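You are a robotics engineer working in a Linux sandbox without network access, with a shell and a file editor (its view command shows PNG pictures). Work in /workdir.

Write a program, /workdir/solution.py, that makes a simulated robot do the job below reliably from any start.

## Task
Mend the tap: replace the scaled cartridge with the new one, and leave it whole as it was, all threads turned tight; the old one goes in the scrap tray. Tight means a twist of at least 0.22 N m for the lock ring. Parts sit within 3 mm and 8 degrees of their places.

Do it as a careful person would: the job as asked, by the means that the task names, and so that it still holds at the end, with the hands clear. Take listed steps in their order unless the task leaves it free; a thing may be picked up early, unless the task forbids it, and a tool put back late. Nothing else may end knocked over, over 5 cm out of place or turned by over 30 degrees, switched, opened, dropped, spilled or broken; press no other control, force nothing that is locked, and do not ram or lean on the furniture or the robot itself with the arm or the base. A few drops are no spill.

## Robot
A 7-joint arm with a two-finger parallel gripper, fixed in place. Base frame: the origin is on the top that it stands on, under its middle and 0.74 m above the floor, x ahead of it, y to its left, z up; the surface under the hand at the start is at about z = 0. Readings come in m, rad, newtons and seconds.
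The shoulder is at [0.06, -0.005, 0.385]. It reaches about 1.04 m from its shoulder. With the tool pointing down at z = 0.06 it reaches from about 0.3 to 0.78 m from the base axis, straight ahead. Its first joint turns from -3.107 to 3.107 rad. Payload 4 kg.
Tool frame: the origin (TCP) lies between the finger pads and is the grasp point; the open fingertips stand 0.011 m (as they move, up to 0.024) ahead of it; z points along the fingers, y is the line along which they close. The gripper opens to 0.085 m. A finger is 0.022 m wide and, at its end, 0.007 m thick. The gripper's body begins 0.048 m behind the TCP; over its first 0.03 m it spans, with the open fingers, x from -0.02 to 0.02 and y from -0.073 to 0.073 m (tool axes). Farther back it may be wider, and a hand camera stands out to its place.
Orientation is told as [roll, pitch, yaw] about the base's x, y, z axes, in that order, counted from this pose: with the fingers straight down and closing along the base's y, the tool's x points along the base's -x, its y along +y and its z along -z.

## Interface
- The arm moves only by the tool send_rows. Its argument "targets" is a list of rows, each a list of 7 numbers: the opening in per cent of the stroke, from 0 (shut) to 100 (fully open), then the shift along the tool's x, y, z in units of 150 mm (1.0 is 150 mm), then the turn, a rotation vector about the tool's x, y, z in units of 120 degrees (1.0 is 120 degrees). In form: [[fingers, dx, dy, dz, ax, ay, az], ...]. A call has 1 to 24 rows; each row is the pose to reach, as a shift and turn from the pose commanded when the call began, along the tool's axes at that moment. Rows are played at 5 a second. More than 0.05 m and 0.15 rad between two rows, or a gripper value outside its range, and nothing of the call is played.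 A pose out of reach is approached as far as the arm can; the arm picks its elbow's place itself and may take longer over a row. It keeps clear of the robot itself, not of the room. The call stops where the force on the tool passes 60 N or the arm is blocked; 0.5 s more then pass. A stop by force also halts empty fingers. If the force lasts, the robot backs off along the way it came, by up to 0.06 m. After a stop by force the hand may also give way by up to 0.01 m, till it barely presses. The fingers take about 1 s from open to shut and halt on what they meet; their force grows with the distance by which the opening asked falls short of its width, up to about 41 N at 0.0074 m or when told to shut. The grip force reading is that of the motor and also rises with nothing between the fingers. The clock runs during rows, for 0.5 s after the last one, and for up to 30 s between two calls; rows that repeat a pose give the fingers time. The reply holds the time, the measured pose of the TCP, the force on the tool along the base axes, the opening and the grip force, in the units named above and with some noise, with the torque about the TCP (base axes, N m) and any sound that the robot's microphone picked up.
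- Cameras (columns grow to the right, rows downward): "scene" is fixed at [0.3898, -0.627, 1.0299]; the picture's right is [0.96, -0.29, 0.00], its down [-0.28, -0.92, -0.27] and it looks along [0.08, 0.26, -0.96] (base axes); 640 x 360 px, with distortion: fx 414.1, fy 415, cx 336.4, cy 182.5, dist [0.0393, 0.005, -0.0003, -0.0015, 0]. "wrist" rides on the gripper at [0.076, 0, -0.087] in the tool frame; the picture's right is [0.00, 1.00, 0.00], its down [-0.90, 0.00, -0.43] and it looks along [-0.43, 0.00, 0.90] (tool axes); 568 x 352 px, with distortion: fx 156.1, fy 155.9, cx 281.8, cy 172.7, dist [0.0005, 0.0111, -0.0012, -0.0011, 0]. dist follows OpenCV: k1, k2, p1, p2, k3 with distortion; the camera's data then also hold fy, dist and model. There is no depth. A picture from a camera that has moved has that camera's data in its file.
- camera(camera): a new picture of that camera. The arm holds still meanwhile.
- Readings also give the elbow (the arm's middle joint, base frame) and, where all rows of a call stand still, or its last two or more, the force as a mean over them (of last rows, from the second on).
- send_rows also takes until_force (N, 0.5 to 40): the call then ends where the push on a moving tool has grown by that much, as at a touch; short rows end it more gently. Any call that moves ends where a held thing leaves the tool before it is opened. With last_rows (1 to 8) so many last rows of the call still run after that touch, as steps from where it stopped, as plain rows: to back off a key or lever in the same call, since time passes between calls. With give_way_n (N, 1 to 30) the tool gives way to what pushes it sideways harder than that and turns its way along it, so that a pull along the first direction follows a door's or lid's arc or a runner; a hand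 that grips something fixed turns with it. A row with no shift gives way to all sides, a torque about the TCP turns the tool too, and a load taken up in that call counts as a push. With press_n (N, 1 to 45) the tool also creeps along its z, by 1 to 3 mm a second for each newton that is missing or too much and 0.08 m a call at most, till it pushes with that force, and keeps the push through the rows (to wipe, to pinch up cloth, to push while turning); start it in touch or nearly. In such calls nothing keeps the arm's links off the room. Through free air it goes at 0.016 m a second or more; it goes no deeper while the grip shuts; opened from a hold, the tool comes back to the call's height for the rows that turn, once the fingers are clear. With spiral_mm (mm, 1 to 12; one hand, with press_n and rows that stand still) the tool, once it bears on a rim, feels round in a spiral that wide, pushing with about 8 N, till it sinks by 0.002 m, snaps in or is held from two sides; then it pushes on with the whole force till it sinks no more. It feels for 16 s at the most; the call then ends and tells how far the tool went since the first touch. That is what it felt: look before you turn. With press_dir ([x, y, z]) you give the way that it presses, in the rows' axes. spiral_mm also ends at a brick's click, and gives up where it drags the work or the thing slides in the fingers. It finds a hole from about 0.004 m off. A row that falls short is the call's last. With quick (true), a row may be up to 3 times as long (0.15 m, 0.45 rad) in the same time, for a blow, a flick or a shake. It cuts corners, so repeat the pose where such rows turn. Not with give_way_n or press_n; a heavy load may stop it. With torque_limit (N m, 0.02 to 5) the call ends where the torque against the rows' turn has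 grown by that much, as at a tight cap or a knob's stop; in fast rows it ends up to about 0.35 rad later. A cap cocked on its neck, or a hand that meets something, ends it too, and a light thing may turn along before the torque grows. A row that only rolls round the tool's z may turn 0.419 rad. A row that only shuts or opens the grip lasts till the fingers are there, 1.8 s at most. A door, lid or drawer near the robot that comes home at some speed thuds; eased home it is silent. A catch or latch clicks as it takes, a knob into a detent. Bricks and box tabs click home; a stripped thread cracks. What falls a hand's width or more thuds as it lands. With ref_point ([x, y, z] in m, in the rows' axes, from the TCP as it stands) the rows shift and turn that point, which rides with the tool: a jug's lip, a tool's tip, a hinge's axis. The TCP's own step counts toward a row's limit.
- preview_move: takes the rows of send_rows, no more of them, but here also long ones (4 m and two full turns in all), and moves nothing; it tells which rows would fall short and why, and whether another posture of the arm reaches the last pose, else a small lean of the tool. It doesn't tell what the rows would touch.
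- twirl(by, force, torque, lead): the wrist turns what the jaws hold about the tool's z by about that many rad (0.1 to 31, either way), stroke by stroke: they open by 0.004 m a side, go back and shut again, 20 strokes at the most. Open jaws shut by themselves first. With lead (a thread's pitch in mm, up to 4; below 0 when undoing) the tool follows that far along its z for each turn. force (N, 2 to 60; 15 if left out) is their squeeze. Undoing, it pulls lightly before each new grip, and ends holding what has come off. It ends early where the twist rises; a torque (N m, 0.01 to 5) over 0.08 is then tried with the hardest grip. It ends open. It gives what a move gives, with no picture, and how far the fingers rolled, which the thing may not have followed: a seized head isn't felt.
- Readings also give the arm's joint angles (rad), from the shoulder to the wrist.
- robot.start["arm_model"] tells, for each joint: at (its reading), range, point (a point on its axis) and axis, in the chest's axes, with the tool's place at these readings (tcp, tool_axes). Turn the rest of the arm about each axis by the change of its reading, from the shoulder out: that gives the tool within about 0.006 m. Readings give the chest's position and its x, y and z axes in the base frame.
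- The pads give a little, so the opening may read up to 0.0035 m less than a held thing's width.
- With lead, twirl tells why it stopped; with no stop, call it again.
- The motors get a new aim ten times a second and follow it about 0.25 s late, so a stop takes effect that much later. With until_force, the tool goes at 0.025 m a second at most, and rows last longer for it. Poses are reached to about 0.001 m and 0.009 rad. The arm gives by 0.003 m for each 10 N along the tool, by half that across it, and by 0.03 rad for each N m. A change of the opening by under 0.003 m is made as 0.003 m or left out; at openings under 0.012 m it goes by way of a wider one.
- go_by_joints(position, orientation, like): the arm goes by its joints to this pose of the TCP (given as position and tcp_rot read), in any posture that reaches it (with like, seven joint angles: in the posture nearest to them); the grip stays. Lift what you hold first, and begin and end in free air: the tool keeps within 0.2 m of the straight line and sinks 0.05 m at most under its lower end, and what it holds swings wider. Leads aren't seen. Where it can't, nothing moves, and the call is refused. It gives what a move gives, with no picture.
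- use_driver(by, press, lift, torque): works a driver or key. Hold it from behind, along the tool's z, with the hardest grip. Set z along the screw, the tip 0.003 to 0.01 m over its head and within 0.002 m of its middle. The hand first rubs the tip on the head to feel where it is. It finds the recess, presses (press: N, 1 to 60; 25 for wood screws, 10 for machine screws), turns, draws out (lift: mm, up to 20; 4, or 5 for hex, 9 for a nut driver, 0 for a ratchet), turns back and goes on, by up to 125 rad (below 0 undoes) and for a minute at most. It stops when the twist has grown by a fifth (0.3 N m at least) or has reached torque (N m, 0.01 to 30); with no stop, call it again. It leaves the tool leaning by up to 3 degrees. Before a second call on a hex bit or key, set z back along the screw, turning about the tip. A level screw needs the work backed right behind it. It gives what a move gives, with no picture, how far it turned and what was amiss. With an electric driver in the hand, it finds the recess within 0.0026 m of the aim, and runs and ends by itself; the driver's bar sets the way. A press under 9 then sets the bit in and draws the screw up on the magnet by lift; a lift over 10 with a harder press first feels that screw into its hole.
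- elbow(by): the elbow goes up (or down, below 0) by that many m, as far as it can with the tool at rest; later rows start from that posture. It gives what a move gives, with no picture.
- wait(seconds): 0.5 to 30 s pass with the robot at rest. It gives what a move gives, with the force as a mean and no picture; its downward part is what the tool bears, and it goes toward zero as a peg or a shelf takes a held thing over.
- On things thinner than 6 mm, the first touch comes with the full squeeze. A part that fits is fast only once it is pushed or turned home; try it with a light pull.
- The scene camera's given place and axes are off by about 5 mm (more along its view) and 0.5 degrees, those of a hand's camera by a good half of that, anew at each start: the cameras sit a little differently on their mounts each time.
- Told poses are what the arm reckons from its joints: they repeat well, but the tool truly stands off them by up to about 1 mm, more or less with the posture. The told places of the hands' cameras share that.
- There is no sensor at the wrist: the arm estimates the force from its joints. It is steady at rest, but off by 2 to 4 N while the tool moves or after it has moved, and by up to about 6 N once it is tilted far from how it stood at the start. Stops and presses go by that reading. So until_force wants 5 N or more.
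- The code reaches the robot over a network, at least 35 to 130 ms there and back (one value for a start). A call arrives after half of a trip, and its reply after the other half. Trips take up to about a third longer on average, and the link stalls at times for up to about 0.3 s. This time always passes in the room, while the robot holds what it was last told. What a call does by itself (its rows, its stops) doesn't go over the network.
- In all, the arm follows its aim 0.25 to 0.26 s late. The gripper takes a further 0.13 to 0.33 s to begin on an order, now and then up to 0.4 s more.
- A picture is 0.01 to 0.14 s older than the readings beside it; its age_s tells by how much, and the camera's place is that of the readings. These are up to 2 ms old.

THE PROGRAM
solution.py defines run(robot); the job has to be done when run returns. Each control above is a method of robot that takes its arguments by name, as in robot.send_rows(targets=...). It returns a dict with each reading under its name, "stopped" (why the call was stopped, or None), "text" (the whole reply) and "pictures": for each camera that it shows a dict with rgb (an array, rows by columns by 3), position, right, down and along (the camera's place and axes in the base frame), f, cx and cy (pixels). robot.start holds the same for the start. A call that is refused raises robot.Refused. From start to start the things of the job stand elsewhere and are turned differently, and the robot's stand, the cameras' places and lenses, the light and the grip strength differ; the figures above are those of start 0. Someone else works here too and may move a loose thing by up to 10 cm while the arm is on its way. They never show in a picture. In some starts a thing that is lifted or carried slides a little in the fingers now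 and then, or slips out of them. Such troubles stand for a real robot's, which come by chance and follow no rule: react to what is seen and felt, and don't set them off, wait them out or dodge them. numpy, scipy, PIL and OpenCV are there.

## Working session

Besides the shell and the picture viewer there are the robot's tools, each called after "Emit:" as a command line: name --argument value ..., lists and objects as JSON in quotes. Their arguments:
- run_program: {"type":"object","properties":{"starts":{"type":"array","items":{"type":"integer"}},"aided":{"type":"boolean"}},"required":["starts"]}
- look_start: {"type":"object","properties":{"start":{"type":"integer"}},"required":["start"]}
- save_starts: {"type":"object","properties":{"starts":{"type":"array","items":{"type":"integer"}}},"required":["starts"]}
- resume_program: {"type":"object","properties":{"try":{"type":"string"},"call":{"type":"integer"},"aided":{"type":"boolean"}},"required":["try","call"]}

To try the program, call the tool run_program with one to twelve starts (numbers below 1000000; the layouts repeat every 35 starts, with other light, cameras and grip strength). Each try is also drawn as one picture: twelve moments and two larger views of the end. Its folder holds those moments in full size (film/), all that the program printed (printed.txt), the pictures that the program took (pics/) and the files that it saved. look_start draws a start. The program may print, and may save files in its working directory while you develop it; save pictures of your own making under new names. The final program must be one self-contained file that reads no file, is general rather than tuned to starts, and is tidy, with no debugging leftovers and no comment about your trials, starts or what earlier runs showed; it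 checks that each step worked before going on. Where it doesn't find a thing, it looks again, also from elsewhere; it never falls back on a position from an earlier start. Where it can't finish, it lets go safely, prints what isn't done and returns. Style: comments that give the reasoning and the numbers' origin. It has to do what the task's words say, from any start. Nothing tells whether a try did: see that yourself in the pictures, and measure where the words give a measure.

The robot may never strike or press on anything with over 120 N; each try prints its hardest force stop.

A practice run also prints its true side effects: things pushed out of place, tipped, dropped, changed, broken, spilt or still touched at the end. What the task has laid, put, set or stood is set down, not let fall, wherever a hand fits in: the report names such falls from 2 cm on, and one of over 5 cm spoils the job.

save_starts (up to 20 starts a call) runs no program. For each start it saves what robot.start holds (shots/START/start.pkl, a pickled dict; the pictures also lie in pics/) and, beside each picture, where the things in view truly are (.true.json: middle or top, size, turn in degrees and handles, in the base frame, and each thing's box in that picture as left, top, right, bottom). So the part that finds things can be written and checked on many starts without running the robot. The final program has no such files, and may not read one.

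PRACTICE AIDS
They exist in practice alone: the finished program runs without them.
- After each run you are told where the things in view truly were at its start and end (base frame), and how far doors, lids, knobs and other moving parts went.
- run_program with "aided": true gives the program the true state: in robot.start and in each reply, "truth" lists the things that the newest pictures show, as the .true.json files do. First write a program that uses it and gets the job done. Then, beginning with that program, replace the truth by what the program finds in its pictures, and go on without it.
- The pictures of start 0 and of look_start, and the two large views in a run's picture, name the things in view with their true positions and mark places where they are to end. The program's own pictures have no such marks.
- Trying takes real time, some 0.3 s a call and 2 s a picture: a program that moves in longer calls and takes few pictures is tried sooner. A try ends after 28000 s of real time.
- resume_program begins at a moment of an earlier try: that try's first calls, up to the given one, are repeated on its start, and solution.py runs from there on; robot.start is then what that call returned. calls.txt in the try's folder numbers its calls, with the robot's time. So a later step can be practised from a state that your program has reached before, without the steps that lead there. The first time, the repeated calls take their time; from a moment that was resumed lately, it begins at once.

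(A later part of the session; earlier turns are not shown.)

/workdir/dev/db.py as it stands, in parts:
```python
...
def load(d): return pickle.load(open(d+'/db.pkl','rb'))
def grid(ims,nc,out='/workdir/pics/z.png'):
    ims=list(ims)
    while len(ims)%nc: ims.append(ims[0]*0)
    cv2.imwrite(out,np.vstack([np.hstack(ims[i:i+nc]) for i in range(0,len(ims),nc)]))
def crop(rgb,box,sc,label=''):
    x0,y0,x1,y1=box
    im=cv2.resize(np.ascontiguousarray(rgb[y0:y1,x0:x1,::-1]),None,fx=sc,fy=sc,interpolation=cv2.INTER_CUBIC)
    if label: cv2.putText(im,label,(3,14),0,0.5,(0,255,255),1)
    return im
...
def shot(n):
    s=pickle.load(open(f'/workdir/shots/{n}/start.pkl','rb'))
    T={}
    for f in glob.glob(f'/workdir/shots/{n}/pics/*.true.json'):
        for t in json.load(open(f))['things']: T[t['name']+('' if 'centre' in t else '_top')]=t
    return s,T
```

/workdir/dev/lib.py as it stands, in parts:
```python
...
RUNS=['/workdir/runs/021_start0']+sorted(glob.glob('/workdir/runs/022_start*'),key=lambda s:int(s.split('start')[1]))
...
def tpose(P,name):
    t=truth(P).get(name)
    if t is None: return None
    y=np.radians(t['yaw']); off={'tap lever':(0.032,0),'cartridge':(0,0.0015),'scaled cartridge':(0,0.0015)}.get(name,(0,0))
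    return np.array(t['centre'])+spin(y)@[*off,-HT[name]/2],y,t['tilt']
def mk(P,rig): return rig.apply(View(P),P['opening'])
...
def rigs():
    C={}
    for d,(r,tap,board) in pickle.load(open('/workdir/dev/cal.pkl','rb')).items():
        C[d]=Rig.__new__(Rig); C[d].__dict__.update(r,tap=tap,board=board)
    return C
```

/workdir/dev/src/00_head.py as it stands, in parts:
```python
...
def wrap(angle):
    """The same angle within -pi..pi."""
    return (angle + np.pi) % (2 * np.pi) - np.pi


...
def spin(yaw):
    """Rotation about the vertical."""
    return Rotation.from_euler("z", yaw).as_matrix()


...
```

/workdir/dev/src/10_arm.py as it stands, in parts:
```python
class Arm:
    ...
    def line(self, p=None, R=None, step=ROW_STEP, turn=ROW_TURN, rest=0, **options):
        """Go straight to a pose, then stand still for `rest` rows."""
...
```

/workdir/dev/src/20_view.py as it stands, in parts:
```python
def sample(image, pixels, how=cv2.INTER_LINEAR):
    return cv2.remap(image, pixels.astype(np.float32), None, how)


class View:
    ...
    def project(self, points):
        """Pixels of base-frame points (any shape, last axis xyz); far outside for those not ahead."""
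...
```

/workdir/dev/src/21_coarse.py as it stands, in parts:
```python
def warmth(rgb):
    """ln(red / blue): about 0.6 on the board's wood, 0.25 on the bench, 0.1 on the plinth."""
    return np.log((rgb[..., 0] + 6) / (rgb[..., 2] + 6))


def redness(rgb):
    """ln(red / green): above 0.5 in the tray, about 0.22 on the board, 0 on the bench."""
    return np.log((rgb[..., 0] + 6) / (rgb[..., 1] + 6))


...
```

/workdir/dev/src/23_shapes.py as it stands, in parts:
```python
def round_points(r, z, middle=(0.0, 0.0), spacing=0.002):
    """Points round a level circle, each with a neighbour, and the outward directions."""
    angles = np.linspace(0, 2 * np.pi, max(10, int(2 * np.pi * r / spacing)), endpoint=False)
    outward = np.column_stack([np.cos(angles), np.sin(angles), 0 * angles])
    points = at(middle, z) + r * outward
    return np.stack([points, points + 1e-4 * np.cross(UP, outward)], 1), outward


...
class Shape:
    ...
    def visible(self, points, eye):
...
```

```bash
cd /workdir && cat dev/aid1.py; cat dev/sum1.py
```

```text
import pickle
def lead(w): return 0.011+np.sqrt(0.0575**2-(w/2-0.0055)**2)-0.044
class Aid:
    def __init__(s,robot):
        s.r=robot; s.a=Arm(robot); s.n=0; s.T={}; s.upd(robot.start); s.db=[]
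    def upd(s,rep):
        for t in rep['truth']: s.T[t['name']+('' if 'centre' in t else '_top')]=t
    def pic(s,tag,cam='wrist'):
        rep=s.r.camera(camera=cam); s.upd(rep); a=s.a
        P=dict(rep['pictures'][cam]); P.update(tcp=a.p,R=a.R,truth=rep['truth'],opening=a.opening,tag=tag,cam=cam,q=a.reply['joint angles'])
        s.db.append(P)
    def pose(s,name):
        s.upd(s.a.reply); t=s.T[name]; c=np.array(t['centre']); y=np.radians(t['yaw'])
        off={'tap lever':(0.032,0),'cartridge':(0,0.0015),'scaled cartridge':(0,0.0015)}.get(name,(0,0))
        Rz=spin(y)
        return c+Rz@np.array([*off,0]),y,t['tilt']
    def log(s,tag,name):
        a=s.a; c,y,t=s.pose(name); d=a.R.T@(c-a.p)
        print(f"{a.reply['clock']:.0f} {tag} {name}: inhand {np.round(d*1000)} yaw {np.degrees(wrap(y-a.yaw)):.0f} tilt {t} z {c[2]:.3f} op {a.opening} gf {a.reply['grasp_force']} {a.sounds} {(a.reply['stopped'] or '')[15:70]} {'SHORT' if 'out of reach' in a.reply['text'] else ''}"); a.sounds=[]
def seg(p,a,b):
    d=b-a; t=np.clip((p-a)@d/max(d@d,1e-9),0,1); return np.linalg.norm(p-a-t*d)
def run(robot):
    s=Aid(robot)
    import contextlib
    with open('log.txt','w') as f, contextlib.redirect_stdout(f):
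        try: job(s)
        except SystemExit: pass
        finally: pickle.dump(s.db,open('db.pkl','wb'))
def job(s):
    a=s.a; T=s.T
    if 'dome shroud' not in T: s.pic('x','scene')
    c,ty,_=s.pose('dome shroud'); X=c[:2]
    out=a.bearing(X)+np.pi
    a.swing(at(X,0.38),out); s.pic('over'); s.pic('scene','scene')
    ly=ty if abs(a.winding(X,ty))<np.pi/2 else ty+np.pi
    for k,w in enumerate((-2.3,-0.77,0.77,2.3)):
        a.swing(at(X,0.235 if k%2==0 else 0.27),out+w); s.pic('cal')
    ts=np.array(T['mixer tap']['centre'][:2]); 
    if 'mixer tap kit board' in T: b=T['mixer tap kit board']; bc=np.array(b['centre'][:2]); by=np.radians(b['yaw'])
    else:
        tr=np.array(T['scrap tray_top']['top'][:2]); by=np.radians(45*round(np.degrees(np.arctan2(*(tr-ts)[::-1]))/45)); bc=ts+0.03*heading(by); print('no board')
    obst=[(ts-0.05*heading(ty),ts+0.05*heading(ty),0.115),(np.array(T['scrap tray_top']['top'][:2]),)*2+(0.08,),(s.pose('cartridge')[0][:2],)*2+(0.05,)]
    def spot(lever=False):
        best=None
        for u in np.arange(-0.38,0.381,0.01):
            for v in np.arange(-0.11,0.111,0.01):
                p=bc+spin(by)[:2,:2]@[u,v]; r=a.radius(p)
                if not 0.33<r<0.67: continue
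                for y in ((by,by+np.pi) if lever else (by,)):
                    q=p-0.08*heading(y) if lever else p
                    if abs((q-bc)@heading(by))>0.41: continue
                    cl=min(min(seg(p,*o[:2]),seg(q,*o[:2])+0.03)-o[2] for o in obst)
                    sc=min(cl,0.07)-0.05*np.linalg.norm(p-X)
                    if best is None or sc>best[0]: best=(sc,p,y,q,cl)
        obst.append((best[1],best[3],0.03)); print('spot',best[1],best[4]); return best[1],best[2]
    def goodyaw(p,y,n=2):
        return min((y+k*2*np.pi/n for k in range(n)),key=lambda y:abs(a.winding(p,y)))
    def carry(name,p,yaw,z,lean=0):
        if a.p[2]<z-0.005: a.line(at(a.aim_p,z)); s.log('up',name)
        a.swing(at(p,z),yaw,lean); s.log('over',name)
    def held(name):
        return np.linalg.norm(s.pose(name)[0]-a.p)<0.06 and a.opening>0.005
    def put(name,p,yaw,z,w,lean=0):
        carry(name,p,yaw,0.26,lean); 
        a.line(at(p,z+0.012)); s.log('low',name); s.pic('held '+name)
        if not held(name): s.pic('lost','scene'); a.robot.wait(seconds=2); s.pic('lost'); s.log('LOST',name); raise SystemExit
        a.rise(-0.03,step=0.002,until_force=5); s.log('touch',name)
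        a.open_to(w); s.pic('left '+name); s.log('left',name); a.resync(); a.rise(0.04); s.pic('hover '+name); a.line(at(a.aim_p,0.26))
    def fetch(name,z,hover,n,lean=0,dy=0):
        c,y,_=s.pose(name); c0=c
        gy=lambda c,y: (goodyaw(c,y+dy,n) if n else goodyaw(c,by))if not lean else a.bearing(c)+np.pi
        a.swing(at(c,0.26),gy(c,y),lean); a.open_to(0.085); s.pic('high '+name)
        for k in range(8):
            c,y,_=s.pose(name); a.swing(at(c,hover),gy(c,y),lean); s.pic('hover '+name); c2,_,_=s.pose(name)
            if k and np.linalg.norm(c2-c)<0.0012: break
        if np.linalg.norm(c-c0)>0.003: print('MOVED',name,c-c0)
        a.line(at(c,z)); a.settle(at(c,z),attitude(gy(c,y),lean)); s.pic('around '+name); 
        if np.linalg.norm(s.pose(name)[0]-c)>0.003: print('MOVED LATE',name,s.pose(name)[0]-c); a.rise(0.1); return fetch(name,z,hover,n,lean,dy)
        a.shut(); s.log('grip',name); s.pic('grip '+name)
    def pull(name,z,yaw,lean=0):
        a.swing(at(X,0.26),yaw,lean); a.line(at(X,z+0.03)); s.pic('ontap '+name); a.line(at(X,z)); a.settle(at(X,z),attitude(yaw,lean)); s.pic('tap around '+name); a.shut(); s.log('grip',name); s.pic('tap grip '+name)
        a.rise(0.012,step=0.002); s.log('pulled',name); a.rise(0.035,step=0.01); s.log('clear',name)
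    P={}
    pull('tap lever',0.198,ly); p,y=spot(True); put('tap lever',p,y+ly-ty,0.034,0.075)
    pull('dome shroud',0.168,out); p,y=spot(); put('dome shroud',p,goodyaw(p,by),0.032,0.08)
    a.swing(at(X,0.26),out); a.line(at(X,0.2)); s.pic('ontap lock ring'); z=0.170
    for k in range(10):
        a.swing(at(X,0.2 if k==0 else z),out-1.5); a.line(at(X,z)); a.settle(at(X,z),attitude(out-1.5)); 
        if k==0: s.pic('tap around lock ring')
        a.shut(); z+=0.0015*3/6.283
        a.line(at(a.aim_p,z),attitude(out+1.5)); 
        if k<5: a.open_to(0.06); continue
        a.rise(0.003,rest=2); lag=a.aim_p[2]-a.p[2]; print('stroke',k,round(lag*1000,1),a.force,s.pose('lock ring'))
        if lag<0.0012: break
        a.rise(-0.003); a.open_to(0.06)
    s.pic('tap grip lock ring'); a.rise(0.04,step=0.01); s.log('clear','lock ring')
    p,y=spot(); put('lock ring',p,goodyaw(p,by),0.031,0.075)
    a.swing(at(X,0.26),out); a.line(at(X,0.2)); 
    for w in (ty+np.pi/2,): a.swing(at(X,0.19),w); s.pic('notch old')
    print('old yaw - tap yaw',np.degrees(wrap(s.pose('scaled cartridge')[1]-ty)))
    tr=np.array(T['scrap tray_top']['top']); lean=float(np.arcsin(np.clip((a.radius(tr)-0.68)/0.31,0,0.55)))
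    pull('scaled cartridge',0.187,out+(1.57 if a.radius(X)<0.45 else 0),lean)
    carry('scaled cartridge',tr,a.bearing(tr)+np.pi,0.25,lean); a.line(at(tr,0.12)); s.pic('tray'); s.upd(a.reply); tr2=np.array(T['scrap tray_top']['top'])
    if np.linalg.norm(tr2-tr)>0.003: print('MOVED tray',tr2-tr)
    a.line(at(tr2,0.12)); a.line(at(tr2,0.089)); s.log('low','scaled cartridge');a.rise(-0.03,step=0.002,until_force=5); a.open_to(0.05); s.log('left','scaled cartridge'); a.resync(); a.rise(0.04); s.pic('in tray'); a.line(at(a.aim_p,0.25))
    a.swing(at(X,0.25),ty+np.pi/2); a.open_to(0.085); a.line(at(X,0.18)); s.pic('empty'); a.line(at(X,0.26))
    c=s.pose('cartridge')[0]
    if a.radius(c)>0.66:
        fetch('cartridge',0.073,0.105,0,0.35); p,y=spot(); put('cartridge',p,a.bearing(p)+np.pi,0.073,0.06,0.35)
    s.pose('cartridge'); oy=ty
    dy=goodyaw(X,ty,4)-ty
    c,y,_=s.pose('cartridge')
    dy=min((k*np.pi/2 for k in range(4)),key=lambda d:max(abs(a.winding(X,ty+d)),abs(a.winding(c,y+d))))
    fetch('cartridge',0.083,0.105,1,0,dy)
    def place(name,z0,z1,yaw,push):
        carry(name,X,yaw,0.26); a.line(at(X,z0)); a.settle(at(X,z0),attitude(yaw)); s.log('above',name); s.pic('above '+name)
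        if not held(name): s.pic('lost','scene'); a.robot.wait(seconds=2); s.pic('lost'); s.log('LOST',name); raise SystemExit
        d=s.pose(name)[0]-a.p
        if np.hypot(*d[:2])>0.0012: a.line(a.aim_p-at(d,0)); print('shift',d)
        for k in range(4):
            a.line(at(a.aim_p,z1-0.003),step=0.002,until_force=6); s.log('down',name)
            if a.p[2]<z1+0.003: break
        if push:
            a.sounds=[]
            for k in range(8):
                a.rise(-0.002,rest=2)
                if a.sounds: break
            print('push',k,a.force,a.p[2],a.sounds); a.resync
            a.rise(a.p[2]-a.aim_p[2])
    place('cartridge',0.236,0.197,ty+dy,False); a.open_to(0.06); s.log('left','cartridge'); a.resync(); s.pic('seated cartridge'); a.line(at(X,0.26))
    fetch('lock ring',0.031,0.06,0)
    place('lock ring',0.218,0.1745,out+1.5,False); z=0.174
    for k in range(10):
        z-=0.0015*3/6.283; y0=a.yaw
        if not a.line(at(a.aim_p,z),attitude(out-1.5),turn=0.13,torque_limit=0.3): 
            print('tight',k,a.reply['stopped'][:50],wrap(a.yaw-y0),s.pose('lock ring')); break
        a.open_to(0.06); a.swing(at(X,z),out+1.5); a.settle(at(X,z),attitude(out+1.5)); a.shut()
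    o=[]
    for k in range(8):
        a.line(R=spin(-0.025)@a.aim_R); lag=Rotation.from_matrix(a.R@a.aim_R.T).as_rotvec()[2]; o.append((round(lag*1000),a.reply['moment'][2]))
    print(o,a.sounds)
    a.open_to(0.08); a.resync(); s.pic('seated lock ring'); a.line(at(X,0.26))
    fetch('dome shroud',0.032,0.062,0); place('dome shroud',0.22,0.170,out,True); a.open_to(0.085); s.log('left','dome shroud'); a.resync(); a.rise(0.03); s.pic('seated dome shroud'); a.line(at(X,0.26))
    fetch('tap lever',0.034,0.066,1,0,ly-ty); place('tap lever',0.222,0.2,ly,True); a.open_to(0.085); s.log('left','tap lever'); a.resync(); a.rise(0.035); s.pic('seated tap lever'); a.line(at(X,0.33))
import sys,re,glob,numpy as np
for d in sys.argv[1:]:
    print('==',d); prev=None
    for l in open(d+'/log.txt'):
        m=re.match(r'(\d+) (\w+) ([\w ]+): inhand \[(.*?)\] yaw (-?\d+) tilt (\d+) z (\S+) op (\S+) gf (\S+) (.*)',l)
        if m:
            v=np.array(m[4].split(),float); cur=(m[3],v,int(m[5]),int(m[6]),m[2])
            if prev and prev[0]==cur[0] and m[2] not in('grip','left') and (np.abs(v-prev[1]).max()>2.1 or abs((cur[2]-prev[2]+180)%360-180)>2 or abs(cur[3]-prev[3])>1):
                print(' ',m[1],m[3],prev[4],'->',m[2],prev[1],v,'yaw',prev[2],cur[2],'tilt',cur[3],m[8],m[10][:60])
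            elif 'SHORT' in l: print(' ',l[:50],'SHORT')
            prev=cur
        elif l.startswith(('MOVED','push','old','shift','tight')): print(' ',l.strip()[:75]) if not l.startswith('old yaw - tap yaw 0.0') else 0
```

View /workdir/start0/pics/000_scene.png

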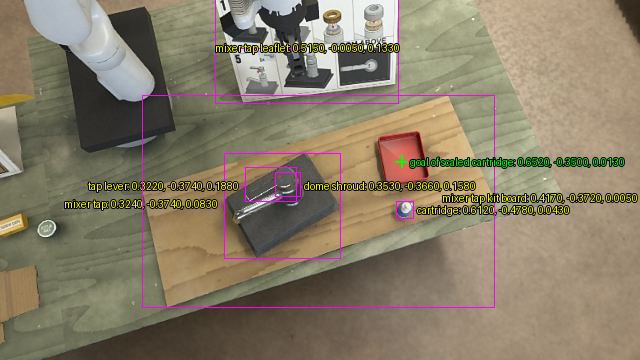

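```bash
cd /workdir && cat dev/db.py dev/mkcal.py; ls runs runs/022_start1; cat runs/022_start1/log.txt; cat shots/0/pics/*scene.true.json 2>/dev/null | head -80; ls shots/0 shots/0/*
```

```text
import pickle,cv2,numpy as np,glob,sys
def load(d): return pickle.load(open(d+'/db.pkl','rb'))
def grid(ims,nc,out='/workdir/pics/z.png'):
    ims=list(ims)
    while len(ims)%nc: ims.append(ims[0]*0)
    cv2.imwrite(out,np.vstack([np.hstack(ims[i:i+nc]) for i in range(0,len(ims),nc)]))
def crop(rgb,box,sc,label=''):
    x0,y0,x1,y1=box
    im=cv2.resize(np.ascontiguousarray(rgb[y0:y1,x0:x1,::-1]),None,fx=sc,fy=sc,interpolation=cv2.INTER_CUBIC)
    if label: cv2.putText(im,label,(3,14),0,0.5,(0,255,255),1)
    return im
import json
def shot(n):
    s=pickle.load(open(f'/workdir/shots/{n}/start.pkl','rb'))
    T={}
    for f in glob.glob(f'/workdir/shots/{n}/pics/*.true.json'):
        for t in json.load(open(f))['things']: T[t['name']+('' if 'centre' in t else '_top')]=t
    return s,T
exec(open('/workdir/dev/lib.py').read())
import time
out={}
for d in RUNS:
    D=load(d); T=shot(int(d.split('start')[1]))[1]; t0=time.time()
    X=np.array(T['dome shroud']['centre'][:2]); ty=np.radians(T['dome shroud']['yaw'])
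    S=[(View(P),P['tcp'],P['R']) for P in D if P['tag'] in('over','cal','ontap tap lever')]
    rig=Rig(*S[0]); v=rig.apply(S[0][0],STROKE); b=rough_board(v); p=rough_plinth(v,b)
    sc,r,bl=find_dots(v,p[:2],0.05,HUB_Z); y=direction(r-bl)-np.pi/2; y=y+wrap(2*(p[2]-y))/2
    tap=np.r_[(r+bl)/2-DOTS[0]*heading(y),y]
    tap,board=rig.calibrate(S,tap,b); print('   ',d[-7:],(tap[:2]-X)*1000,np.degrees(wrap(tap[2]-ty)).round(2),round(time.time()-t0,1))
    out[d]=(rig.__dict__,tap,board)
    o=[]
    for P in D:
        if P['tag'].startswith(('above','seated','ontap')) and P['cam']=='wrist':
            t2,n=fit_plinth(mk(P,rig),tap); e=(t2-tap)*1000; o.append(f'{e[0]:.1f},{e[1]:.1f},{e[2]/17.45:.1f}({n})')
    print('   ',*o)
pickle.dump(out,open('dev/cal.pkl','wb'))
runs:
002_start1
004_start19
005_start19
006_start19
007_start19
008_start19
009_start19
010_start19
011_start19
012_start19
013_start19
014_start19
015_start19
016_start19
017_start19
018_start19
019_start19
020_start19
021_start0
022_start1
022_start11
022_start12
022_start15
022_start18
022_start2
022_start21
022_start25
022_start3
022_start32
022_start4
022_start6

runs/022_start1:
calls.txt
db.pkl
film
film.png
log.txt
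pics
printed.txt
solution.py
26 grip tap lever: inhand [ 0. -1. 10.] yaw 180 tilt 0 z 0.188 op 0.0464 gf 30.0 []  
28 pulled tap lever: inhand [-1. -1. 10.] yaw 180 tilt 0 z 0.200 op 0.0464 gf 28.8 ['pop']  
29 clear tap lever: inhand [-0. -0. 10.] yaw 180 tilt 0 z 0.235 op 0.0464 gf 29.2 []  
spot [-0.16197249 -0.43198467] 0.07107749921422861
30 up tap lever: inhand [ 0. -0. 10.] yaw 180 tilt 0 z 0.250 op 0.0464 gf 29.6 []  
32 over tap lever: inhand [-0.  0. 10.] yaw 179 tilt 0 z 0.250 op 0.0464 gf 29.7 []  
34 low tap lever: inhand [ 0. -0. 10.] yaw 179 tilt 0 z 0.036 op 0.0464 gf 29.9 []  
37 touch tap lever: inhand [-0.  0. 10.] yaw 179 tilt 0 z 0.024 op 0.0464 gf 29.4 [] 9: the force on the tool changed by as much as was aske 
39 left tap lever: inhand [-0.  0. 10.] yaw 179 tilt 0 z 0.024 op 0.0756 gf 0.1 []  
54 grip dome shroud: inhand [-0.  0. 11.] yaw -147 tilt 0 z 0.158 op 0.0554 gf 29.7 []  
56 pulled dome shroud: inhand [-0.  0. 10.] yaw -147 tilt 0 z 0.170 op 0.0554 gf 29.7 ['pop']  
57 clear dome shroud: inhand [-1. -0. 10.] yaw -147 tilt 0 z 0.206 op 0.0554 gf 29.7 []  
spot [-0.08210467 -0.31315231] 0.070127970127861
58 up dome shroud: inhand [ 0.  0. 10.] yaw -147 tilt 0 z 0.250 op 0.0554 gf 29.2 []  
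62 over dome shroud: inhand [ 0.  0. 11.] yaw -148 tilt 1 z 0.249 op 0.0554 gf 29.3 []  
64 low dome shroud: inhand [-0. -0. 11.] yaw -148 tilt 1 z 0.033 op 0.0554 gf 29.8 []  
66 touch dome shroud: inhand [ 0.  0. 11.] yaw -148 tilt 0 z 0.022 op 0.0554 gf 29.5 [] 7: the force on the tool changed by as much as was aske 
67 left dome shroud: inhand [ 0.  0. 10.] yaw -148 tilt 0 z 0.022 op 0.0803 gf 0.0 []  
stroke 5 2.9 [ 1.69 -2.73 -6.08] (array([ 0.064, -0.534,  0.16 ]), np.float64(-1.8849555921538759), 0)
stroke 6 0.1 [-0.14  1.31 -0.33] (array([ 0.064, -0.534,  0.163]), np.float64(1.0995574287564276), 0)
206 clear lock ring: inhand [-0. -0. 14.] yaw -113 tilt 0 z 0.204 op 0.0479 gf 29.3 []  
spot [-0.18753749 -0.27595125] 0.07295630140987007
207 up lock ring: inhand [-0.  0. 14.] yaw -113 tilt 0 z 0.246 op 0.0479 gf 29.1 []  
210 over lock ring: inhand [ 0. -0. 14.] yaw -113 tilt 0 z 0.246 op 0.0479 gf 29.1 []  
212 low lock ring: inhand [-0.  0. 15.] yaw -116 tilt 0 z 0.029 op 0.0475 gf 28.2 []  
214 touch lock ring: inhand [-0.  0. 14.] yaw -116 tilt 0 z 0.017 op 0.0475 gf 28.3 [] 9: the force on the tool changed by as much as was aske 
216 left lock ring: inhand [-0.  0. 14.] yaw -116 tilt 0 z 0.017 op 0.0749 gf 0.1 []  
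old yaw - tap yaw 0.0
237 grip scaled cartridge: inhand [-0.  0. 30.] yaw -147 tilt 0 z 0.157 op 0.0238 gf 30.0 []  
239 pulled scaled cartridge: inhand [-1.  0. 30.] yaw -147 tilt 0 z 0.169 op 0.0238 gf 29.7 []  
240 clear scaled cartridge: inhand [-0. -0. 30.] yaw -147 tilt 0 z 0.204 op 0.0238 gf 29.9 []  
241 up scaled cartridge: inhand [-1.  1. 33.] yaw -146 tilt 0 z 0.217 op 0.0238 gf 30.3 []  
243 over scaled cartridge: inhand [-0. -0. 33.] yaw -146 tilt 1 z 0.216 op 0.0238 gf 29.9 []  
246 low scaled cartridge: inhand [-1.  1. 33.] yaw -146 tilt 0 z 0.058 op 0.0238 gf 29.5 []  
250 left scaled cartridge: inhand [-0.  0. 33.] yaw -146 tilt 0 z 0.047 op 0.0504 gf 0.1 []  
274 grip cartridge: inhand [-10.   0.  28.] yaw 49 tilt 1 z 0.043 op 0.0241 gf 30.1 []  
spot [-0.28701099 -0.30250351] 0.0700000000000002
276 up cartridge: inhand [-68.  -6. 182.] yaw 72 tilt 0 z 0.043 op 0.0 gf 24.0 [] 5: the held thing left the tool; the commanded pose is  
280 over cartridge: inhand [-107. -586.  194.] yaw 125 tilt 0 z 0.043 op 0.0 gf 24.4 []  
282 low cartridge: inhand [ -44. -586.   29.] yaw 125 tilt 0 z 0.043 op 0.0 gf 23.5 []  
282 LOST cartridge: inhand [ -44. -586.   29.] yaw 125 tilt 0 z 0.043 op 0.0 gf 23.5 []  
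{"time_s": 0.0, "things": [{"name": "mixer tap", "centre": [0.324, -0.374, 0.083], "size": [0.24, 0.17, 0.148], "yaw": 15.0, "tilt": 0, "foot_top_z": [0.009, 0.157], "box": [224, 153, 340, 258]}, {"name": "cartridge", "centre": [0.612, -0.478, 0.043], "size": [0.035, 0.038, 0.068], "yaw": 104.0, "tilt": 0, "foot_top_z": [0.009, 0.077], "box": [396, 201, 413, 218]}, {"name": "dome shroud", "centre": [0.353, -0.366, 0.158], "size": [0.055, 0.055, 0.026], "yaw": 15.0, "tilt": 0, "foot_top_z": [0.145, 0.172], "box": [275, 172, 300, 196]}, {"name": "tap lever", "centre": [0.322, -0.374, 0.188], "size": [0.111, 0.047, 0.029], "yaw": 15.0, "tilt": 0, "foot_top_z": [0.173, 0.202], "box": [245, 167, 296, 201]}, {"name": "scrap tray", "top": [0.652, -0.35, 0.013], "size": [0.102, 0.122], "yaw": 172.0}, {"name": "mixer tap leaflet", "centre": [0.515, -0.005, 0.133], "size": [0.42, 0.193, 0.265], "yaw": -9.0, "tilt": 0, "foot_top_z": [0.0, 0.265], "box": [215, -3, 398, 103]}, {"name": "mixer tap kit board", "centre": [0.417, -0.372, 0.005], "size": [0.84, 0.3, 0.009], "yaw": 2.0, "tilt": 0, "foot_top_z": [0.0, 0.009], "box": [142, 95, 494, 307]}]}shots/0/start.pkl

shots/0:
pics
start.pkl

shots/0/pics:
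000_scene.json
000_scene.png
000_scene.true.json
000_wrist.json
000_wrist.png
000_wrist.true.json
```

```bash
cd /workdir && cat > /tmp/a.py <<'E'
exec(open('/workdir/dev/lib.py').read())
D=load(RUNS[0])
print([P['tag'] for P in D])
tags=['over','ontap tap lever','ontap dome shroud','ontap lock ring','notch old','empty','in tray','hover cartridge','above cartridge','seated cartridge','above lock ring','seated lock ring','above dome shroud','seated dome shroud','above tap lever','seated tap lever']
ims=[]
for t in tags:
    P=[P for P in D if P['tag']==t][-1]
    ims.append(crop(P['rgb'],(124,30,444,330),1.2,t))
grid(ims,4)
E
python3 /tmp/a.py
```

```text
['over', 'scene', 'cal', 'cal', 'cal', 'cal', 'ontap tap lever', 'tap around tap lever', 'tap grip tap lever', 'held tap lever', 'left tap lever', 'hover tap lever', 'ontap dome shroud', 'tap around dome shroud', 'tap grip dome shroud', 'held dome shroud', 'left dome shroud', 'hover dome shroud', 'ontap lock ring', 'tap around lock ring', 'tap grip lock ring', 'held lock ring', 'left lock ring', 'hover lock ring', 'notch old', 'ontap scaled cartridge', 'tap around scaled cartridge', 'tap grip scaled cartridge', 'tray', 'in tray', 'empty', 'high cartridge', 'hover cartridge', 'hover cartridge', 'around cartridge', 'grip cartridge', 'held cartridge', 'left cartridge', 'hover cartridge', 'high cartridge', 'hover cartridge', 'hover cartridge', 'around cartridge', 'grip cartridge', 'above cartridge', 'seated cartridge', 'high lock ring', 'hover lock ring', 'hover lock ring', 'around lock ring', 'grip lock ring', 'above lock ring', 'seated lock ring', 'high dome shroud', 'hover dome shroud', 'hover dome shroud', 'around dome shroud', 'grip dome shroud', 'above dome shroud', 'seated dome shroud', 'high tap lever', 'hover tap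 lever', 'hover tap lever', 'around tap lever', 'grip tap lever', 'above tap lever', 'seated tap lever']
```

View /workdir/pics/z.png

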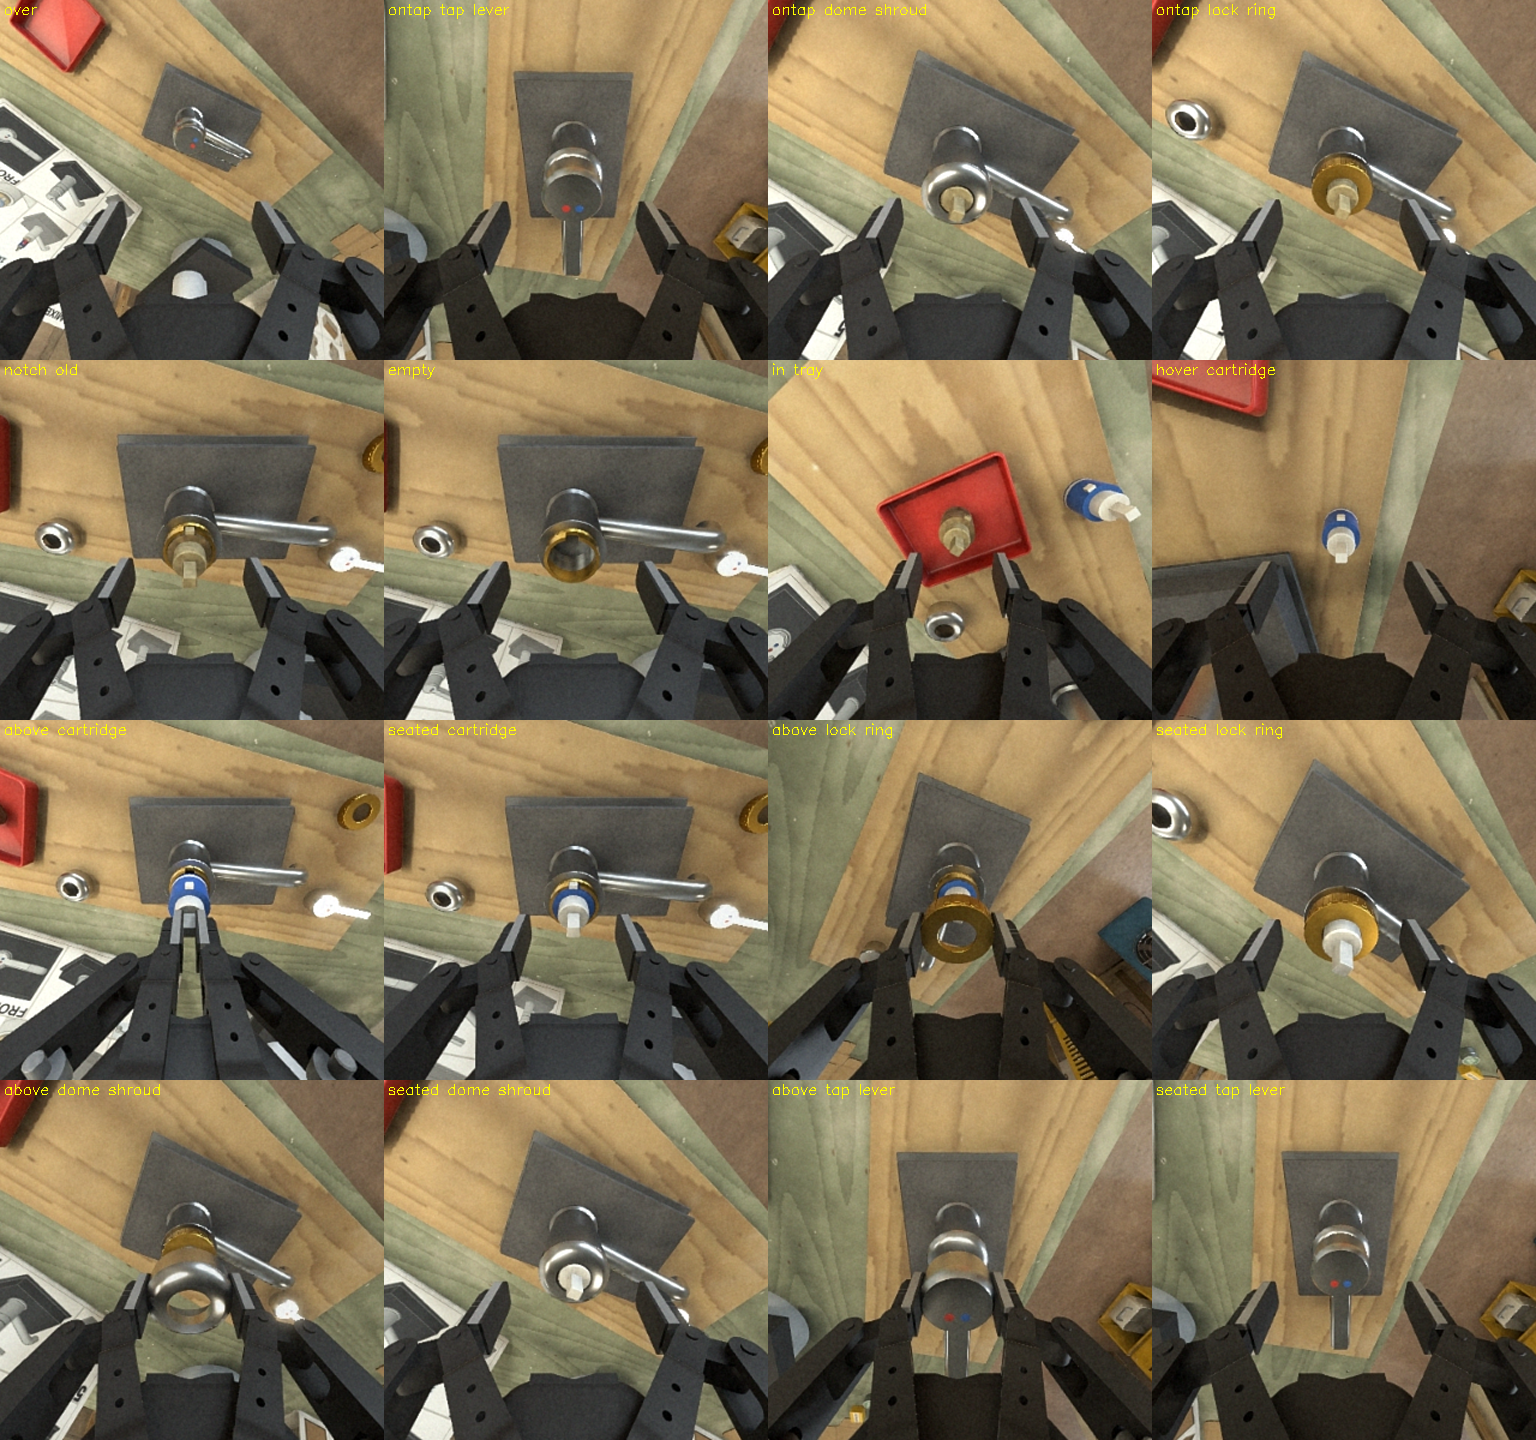

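```bash
cd /workdir && grep -l twirl dev/*.py runs/*/calls.txt; for d in $(grep -l twirl runs/*/calls.txt | xargs -n1 dirname); do echo == $d; grep -n -i -A3 "twirl\|rolled" $d/printed.txt | cut -c1-400 | head -30; done; grep -h "^tight\|^\[(" runs/02[12]*/log.txt | cut -c1-260
```

```text
dev/e5.py
dev/e6.py
runs/009_start19/calls.txt
runs/010_start19/calls.txt
runs/011_start19/calls.txt
runs/012_start19/calls.txt
runs/013_start19/calls.txt
runs/014_start19/calls.txt
runs/015_start19/calls.txt
runs/016_start19/calls.txt
runs/017_start19/calls.txt
runs/018_start19/calls.txt
runs/019_start19/calls.txt
== runs/009_start19
19:twirl t 96.8 p [0.2705, -0.323, 0.1731] rot [-0.002, 0.005, -1.148] F [0.4, -0.7, -1.4] M [0.11, 0.14, 0.07] op 0.071 gf 0.0 stop None | cmd-p [0. 0. 0.] q7 2.19
20:     ['mean force: [0.21, -0.75, -1.12]', 'fingers rolled: -6.283', 'strokes: 3']
21-   T lock ring [0.27, -0.323, 0.157] [0.047, 0.047, 0.015] yaw 115.0 tilt 0 [0.15, 0.165]
== runs/010_start19
2:twirl t 119.1 p [0.2702, -0.3225, 0.1736] rot [-0.002, 0.002, -1.147] F [0.8, -0.7, -0.6] M [-0.05, 0.04, 0.06] op 0.0703 gf 0.0 stop None | cmd-p [0. 0. 0.] q7 2.236
3:     ['mean force: [0.89, -0.82, -0.51]', 'fingers rolled: -3.142', 'strokes: 2']
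4-   T lock ring [0.27, -0.323, 0.158] [0.047, 0.047, 0.015] yaw -66.0 tilt 0 [0.151, 0.166]
5-[-1.573, 0.721, -0.853, 2.009, 0.787, 0.78, 2.236] [0.0521, -0.274, 0.7039]
6:twirl t 141.7 p [0.2707, -0.3233, 0.1748] rot [-0.005, -0.004, -1.15] F [-0.8, -0.7, -1.7] M [0.08, -0.11, 0.0] op 0.0703 gf 0.1 stop None | cmd-p [0. 0. 0.] q7 2.267
7:     ['mean force: [-0.72, -0.76, -1.64]', 'fingers rolled: -3.142', 'strokes: 2']
8-   T lock ring [0.27, -0.323, 0.159] [0.047, 0.047, 0.015] yaw 114.0 tilt 0 [0.151, 0.166]
9-[-1.539, 0.695, -0.801, 2.011, 0.747, 0.754, 2.267] [0.061, -0.2662, 0.7111]
10:twirl t 164.1 p [0.2706, -0.3235, 0.1751] rot [-0.002, -0.011, -1.143] F [0.1, -0.4, -1.0] M [-0.18, 0.15, 0.13] op 0.0703 gf 0.0 stop None | cmd-p [0. 0. 0.] q7 2.302
11:     ['mean force: [0.05, -0.38, -0.02]', 'fingers rolled: -3.142', 'strokes: 2']
12-   T lock ring [0.27, -0.323, 0.16] [0.047, 0.047, 0.015] yaw -66.0 tilt 0 [0.152, 0.167]
13-[-1.524, 0.675, -0.766, 2.019, 0.719, 0.724, 2.302] [0.065, -0.2601, 0.7159]
14:twirl t 187.3 p [0.2705, -0.3232, 0.1757] rot [0.003, -0.012, -1.138] F [-1.1, -1.3, 0.1] M [0.15, -0.08, -0.02] op 0.0703 gf 0.1 stop None | cmd-p [0. 0. 0.] q7 2.334
15:     ['mean force: [-1.06, -1.44, 0.11]', 'fingers rolled: -3.142', 'strokes: 2']
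16-   T lock ring [0.271, -0.324, 0.16] [0.047, 0.047, 0.015] yaw 115.0 tilt 0 [0.152, 0.167]
17-[-1.513, 0.663, -0.742, 2.023, 0.695, 0.707, 2.334] [0.068, -0.2561, 0.7189]
18:twirl t 218.9 p [0.2702, -0.3225, 0.1767] rot [0.004, -0.014, -1.136] F [0.6, -1.4, -1.9] M [0.01, 0.17, -0.03] op 0.0703 gf 0.1 stop None | cmd-p [0. 0. 0.] q7 2.353
19:     ['mean force: [0.73, -1.49, -1.74]', 'fingers rolled: -3.142', 'strokes: 3']
20-   T lock ring [0.271, -0.324, 0.16] [0.047, 0.047, 0.015] yaw 117.0 tilt 0 [0.152, 0.167]
21-[-1.501, 0.651, -0.723, 2.026, 0.674, 0.698, 2.353] [0.071, -0.252, 0.7219]
22:twirl t 250.5 p [0.2698, -0.322, 0.1781] rot [0.003, -0.008, -1.126] F [-0.5, -0.9, -1.5] M [0.05, -0.12, 0.06] op 0.0703 gf 0.1 stop None | cmd-p [0. 0. 0.] q7 2.379
23:     ['mean force: [-0.55, -0.83, -1.62]', 'fingers rolled: -3.142', 'strokes: 3']
24-   T lock ring [0.271, -0.324, 0.16] [0.047, 0.047, 0.015] yaw 117.0 tilt 0 [0.152, 0.167]
25-[-1.497, 0.648, -0.717, 2.021, 0.656, 0.703, 2.379] [0.0711, -0.2501, 0.7231]
== runs/011_start19
2:     ['mean force: [-1.06, -1.44, 0.11]', 'fingers rolled: -3.142', 'strokes: 2']
3-grip t 189.9 p [0.2707, -0.3235, 0.1746] rot [0.002, -0.005, -1.138] F [-0.3, -0.5, 0.1] M [-0.01, 0.06, -0.02] op 0.0466 gf 36.2 stop None | cmd-p [-0.7  0.3  0.4] q7 2.337
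4-     ['mean force: [-0.02, -0.42, 0.18]']
5-   T lock ring [0.271, -0.324, 0.16] [0.047, 0.047, 0.015] yaw 115.0 tilt 0 [0.152, 0.167]
== runs/012_start19
== runs/013_start19
== runs/014_start19
== runs/015_start19
== runs/016_start19
== runs/017_start19
== runs/018_start19
== runs/019_start19
tight 6 stopped in row 11: the torque grew by the amount a -1.2901653072362542 (array([ 0.204, -0.344,  0.155]), np.float64(1.6580627893946132), 0)
[(22, 0.37), (26, 0.38), (28, 0.49), (27, 0.59), (29, 0.11), (35, 0.59), (37, 0.57), (22, 0.29)] []
tight 6 stopped in row 10: the torque grew by the amount a -1.0820129999831654 (array([ 0.023, -0.549,  0.155]), np.float64(0.9075712110370514), 0)
[(15, 0.06), (17, 0.72), (20, -0.21), (18, 0.61), (22, 0.85), (32, 0.69), (33, 0.84), (31, 0.6)] []
tight 6 stopped in row 11: the torque grew by the amount a -1.2489959999973335 (array([ 0.062, -0.468,  0.155]), np.float64(1.3089969389957472), 0)
[(19, 0.48), (21, 0.33), (22, 0.42), (25, 0.14), (25, 0.71), (22, 0.4), (29, 0.81), (33, 0.8)] []
tight 6 stopped in row 10: the torque grew by the amount a -1.078197307219586 (array([ 0.276, -0.292,  0.155]), np.float64(2.356194490192345), 0)
[(7, 0.21), (8, -0.01), (14, 0.18), (13, 0.56), (20, 0.4), (15, 0.35), (11, 0.29), (11, 0.35)] []
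tight 6 stopped in row 10: the torque grew by the amount a -1.096174306979755 (array([ 0.12 , -0.554,  0.155]), np.float64(1.117010721276371), 0)
[(22, 0.47), (22, 0.77), (28, 0.84), (27, 0.68), (26, 0.7), (25, 0.62), (25, 0.5), (19, 0.68)] []
tight 3 stopped in row 18: the torque grew by the amount a -2.140006000182003 (array([0.387, 0.325, 0.157]), np.float64(-1.1344640137963142), 0)
[(4, 0.14), (1, 0.15), (7, 0.2), (6, 0.16), (4, 0.0), (4, 0.11), (8, 0.1), (5, 0.1)] []
tight 0 stopped in row 7: the torque grew by the amount as -0.6220099999716657 (array([0.373, 0.381, 0.16 ]), np.float64(2.8099800957108707), 0)
[(-1, 0.14), (-2, 0.21), (1, 0.19), (0, 0.08), (4, 0.0), (2, 0.1), (1, -0.01), (5, 0.04)] []
tight 6 stopped in row 9: the torque grew by the amount as -0.9410060000139997 (array([ 0.009, -0.518,  0.155]), np.float64(1.1344640137963142), 0)
[(2, 0.23), (1, -0.09), (7, 0.23), (6, 0.17), (8, 0.47), (14, 0.51), (11, 0.5), (17, 0.66)] []
tight 6 stopped in row 11: the torque grew by the amount a -1.173189307182252 (array([ 0.172, -0.569,  0.155]), np.float64(-2.6179938779914944), 0)
[(21, 0.64), (24, 0.78), (26, 0.54), (29, 0.85), (31, 0.96), (33, 0.99), (29, 0.84), (31, 0.84)] []
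tight 3 stopped in row 10: the torque grew by the amount a -1.119209307370589 (array([ 0.098, -0.474,  0.158]), np.float64(0.7330382858376184), 0)
[(-5, 0.06), (-1, 0.11), (0, 0.02), (-3, 0.06), (1, -0.02), (4, 0.02), (1, -0.03), (2, 0.08)] []
```

```bash
cd /workdir && cat > /tmp/a.py <<'E'
exec(open('/workdir/dev/lib.py').read())
L={}
for n in range(35):
    s,T=shot(n)
    try:
        b=T['mixer tap kit board']; bc=np.array(b['centre'][:2]); by=np.radians(b['yaw'])
        X=np.array(T['dome shroud']['centre'][:2]); ty=np.radians(T['dome shroud']['yaw'])
        tr=T['scrap tray_top']; c=T.get('cartridge')
    except KeyError as e: print(n,'missing',e); continue
    f=lambda p:(np.array(p[:2])-bc)@spin(by)[:2,:2]
    r=lambda p:np.hypot(p[0]-.06,p[1])
    print(n,'base',f([.06,0]),'tap',f(X),round(np.degrees(wrap(ty-by))),'r%.2f'%r(X),'tray',f(tr['top']),'r%.2f'%r(tr['top']),'cart',(f(c['centre']),'r%.2f'%r(c['centre'])) if c else None, 'bear %.1f'%np.arctan2(X[1],X[0]-.06))
    L[n]=(np.r_[bc,by],np.r_[X,ty],np.r_[tr['top'][:2],np.radians(tr['yaw'])],np.r_[c['centre'][:2],np.radians(c['yaw'])] if c else None)
pickle.dump(L,open('dev/layouts.pkl','wb'))
E
python3 /tmp/a.py | sed 's/array//'
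```

```text
0 base [-0.344  0.384] tap [-0.064  0.008] 13 r0.47 tray [0.236 0.014] r0.69 cart (([ 0.191, -0.113]), 'r0.73') bear -0.9
1 base [-0.337  0.36 ] tap [ 0.05  -0.008] -11 r0.53 tray [0.241 0.002] r0.68 cart (([ 0.224, -0.104]), 'r0.73') bear -1.6
2 base [-0.435  0.363] tap [0.005 0.021] 4 r0.56 tray [ 0.256 -0.075] r0.82 cart (([ 0.061, -0.118]), 'r0.69') bear -1.5
3 base [-0.322  0.421] tap [0.001 0.013] -9 r0.52 tray [0.32  0.018] r0.76 cart (([0.177, 0.028]), 'r0.64') bear -1.7
4 base [-0.381  0.314] tap [-0.014  0.012] 11 r0.48 tray [0.32  0.022] r0.76 cart (([ 0.178, -0.134]), 'r0.72') bear -1.5
5 missing 'mixer tap kit board'
6 base [-0.33   0.373] tap [0.022 0.015] -5 r0.50 tray [0.321 0.021] r0.74 cart (([ 0.164, -0.091]), 'r0.68') bear -1.5
7 missing 'mixer tap kit board'
8 missing 'mixer tap kit board'
9 missing 'mixer tap kit board'
10 missing 'mixer tap kit board'
11 base [-0.197  0.323] tap [-0.059 -0.023] -12 r0.37 tray [0.319 0.02 ] r0.60 cart (([ 0.14 , -0.076]), 'r0.52') bear -1.2
12 base [-0.348  0.42 ] tap [0.021 0.012] -9 r0.55 tray [ 0.217 -0.096] r0.77 cart (([0.178, 0.039]), 'r0.65') bear -1.6
13 missing 'mixer tap kit board'
14 missing 'mixer tap kit board'
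15 base [-0.265  0.323] tap [ 0.062 -0.012] 10 r0.47 tray [ 0.236 -0.008] r0.60 cart (([ 0.255, -0.116]), 'r0.68') bear -1.6
16 base [-0.295  0.375] tap [ 0.06  -0.023] -16 r0.53 tray [0.32  0.017] r0.71 cart (([ 0.205, -0.002]), 'r0.63') bear -1.6
17 missing 'mixer tap kit board'
18 base [-0.242  0.314] tap [-0.026  0.022] 20 r0.36 tray [0.195 0.051] r0.51 cart (([ 0.145, -0.068]), 'r0.54') bear -0.9
19 base [-0.282  0.319] tap [-0.066 -0.   ] -8 r0.39 tray [0.321 0.018] r0.67 cart (([ 0.129, -0.004]), 'r0.52') bear -1.0
20 base [-0.361  0.358] tap [0.006 0.019] -9 r0.50 tray [0.32 0.02] r0.76 cart (([0.172, 0.004]), 'r0.64') bear -1.5
21 base [-0.36   0.329] tap [-0.041 -0.003] -2 r0.46 tray [0.319 0.021] r0.75 cart (([ 0.101, -0.012]), 'r0.57') bear 0.8
22 missing 'mixer tap kit board'
23 missing 'mixer tap kit board'
24 missing 'mixer tap kit board'
25 base [-0.444  0.327] tap [-0.069  0.007] -17 r0.49 tray [0.319 0.017] r0.82 cart (([ 0.086, -0.009]), 'r0.63') bear 0.9
26 missing 'mixer tap kit board'
27 missing 'mixer tap kit board'
28 missing 'mixer tap kit board'
29 base [-0.406  0.251] tap [-0.01  -0.015] -9 r0.48 tray [0.32  0.021] r0.76 cart (([ 0.202, -0.001]), 'r0.66') bear 1.0
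30 base [-0.316  0.424] tap [0.034 0.02 ] 6 r0.53 tray [0.239 0.031] r0.68 cart (([ 0.206, -0.086]), 'r0.73') bear -1.6
31 missing 'mixer tap kit board'
32 base [-0.443  0.313] tap [ 0.039 -0.011] -28 r0.58 tray [0.32  0.021] r0.82 cart (([0.213, 0.022]), 'r0.72') bear -1.4
33 missing 'mixer tap kit board'
34 missing 'mixer tap kit board'
```

```bash
cd /workdir && cat > /tmp/a.py <<'E'
exec(open('/workdir/dev/lib.py').read())
for n in (0,5,9,21,33):
    s,T=shot(n); m=s['arm_model']; print(n,s['chest position'],m['point'][0],m['point'][1],s['position'],s['tcp_rot'])
C=rigs(); ims=[]
for d in RUNS[:6]:
    D=load(d); rig=C[d]
    for tag in ('hover tap lever','above tap lever'):
        P=[P for P in D if P['tag']==tag][-1]; v=mk(P,rig); f,y,t=tpose(P,'tap lever')
        f,R,sh=LEVER.fit([v],f,spin(y),[.002,.002,.0005,1e-4,1e-4,.02])
        x,yy=np.meshgrid(np.arange(-.1,.03,.0004),np.arange(-.03,.03,.0004))
        pts=f+np.stack([x,yy,0*x+.0295],-1)@R.T
        im=sample(v.rgb,v.project(pts),cv2.INTER_CUBIC).clip(0,255).astype(np.uint8)[...,::-1].copy()
        for k in (-.006,.006): cv2.line(im,(0,int((k+.03)/.0004)),(20,int((k+.03)/.0004)),(0,255,0),1)
        ims.append(im)
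    for tag in('notch old','in tray'):
        P=[P for P in D if P['tag']==tag][-1]; v=mk(P,rig); f,y,t=tpose(P,'scaled cartridge')
        o=[]
        for r,z in ((.015,.037),(.008,.0494),(.0172,.025)):
            pts=round_points(r,z)[0][:,0]; pts=pts[CARTRIDGE.visible(pts,v.origin-f)]+f
            c=np.median(sample(v.rgb,v.project(pts)[None])[0],0); o.append((c.round(),round(float(warmth(c)),2),round(float(redness(c)),2)))
        print(tag,*o)
grid(ims,4)
E
python3 /tmp/a.py | sed 's/array//g; s/, dtype=float32//g'
```

```text
0 [0.0002, 0.0002, 0.3849] [0.06, 0.0, -0.1283] [0.0598, -0.0054, 0.0] [0.4323, -0.1986, 0.3849] [0.0, 0.0, -0.002]
5 [0.0, 0.0, 0.3848] [0.06, 0.0, -0.1283] [0.0571, -0.0045, 0.0] [0.4319, -0.3296, 0.3796] [-0.002, 0.0, 0.0]
9 [0.0001, 0.0001, 0.3848] [0.06, 0.0, -0.1283] [0.0569, -0.0044, 0.0] [0.4552, 0.0616, 0.416] [0.0, 0.002, 0.0]
21 [0.0, -0.0, 0.3848] [0.06, 0.0, -0.1283] [0.0636, -0.004, 0.0] [0.3572, 0.3099, 0.4168] [0.0, 0.0, 0.0]
33 [0.0, -0.0, 0.3845] [0.06, 0.0, -0.1283] [0.0546, 0.0, 0.0] [0.0402, -0.4578, 0.3909] [0.0, 0.0, 0.0]
notch old (([108.,  90.,  57.]), 0.59, 0.17) (([134., 116.,  78.]), 0.51, 0.14) (([102.,  80.,  44.]), 0.76, 0.23)
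in tray (([154., 120.,  79.]), 0.63, 0.24) (([164., 145.,  98.]), 0.49, 0.12) (([123.,  86.,  59.]), 0.68, 0.34)Traceback (most recent call last):
  File "/tmp/a.py", line 8, in <module>
    P=[P for P in D if P['tag']==tag][-1]; v=mk(P,rig); f,y,t=tpose(P,'tap lever')
      ~~~~~~~~~~~~~~~~~~~~~~~~~~~~~~~^^^^
IndexError: list index out of range
```

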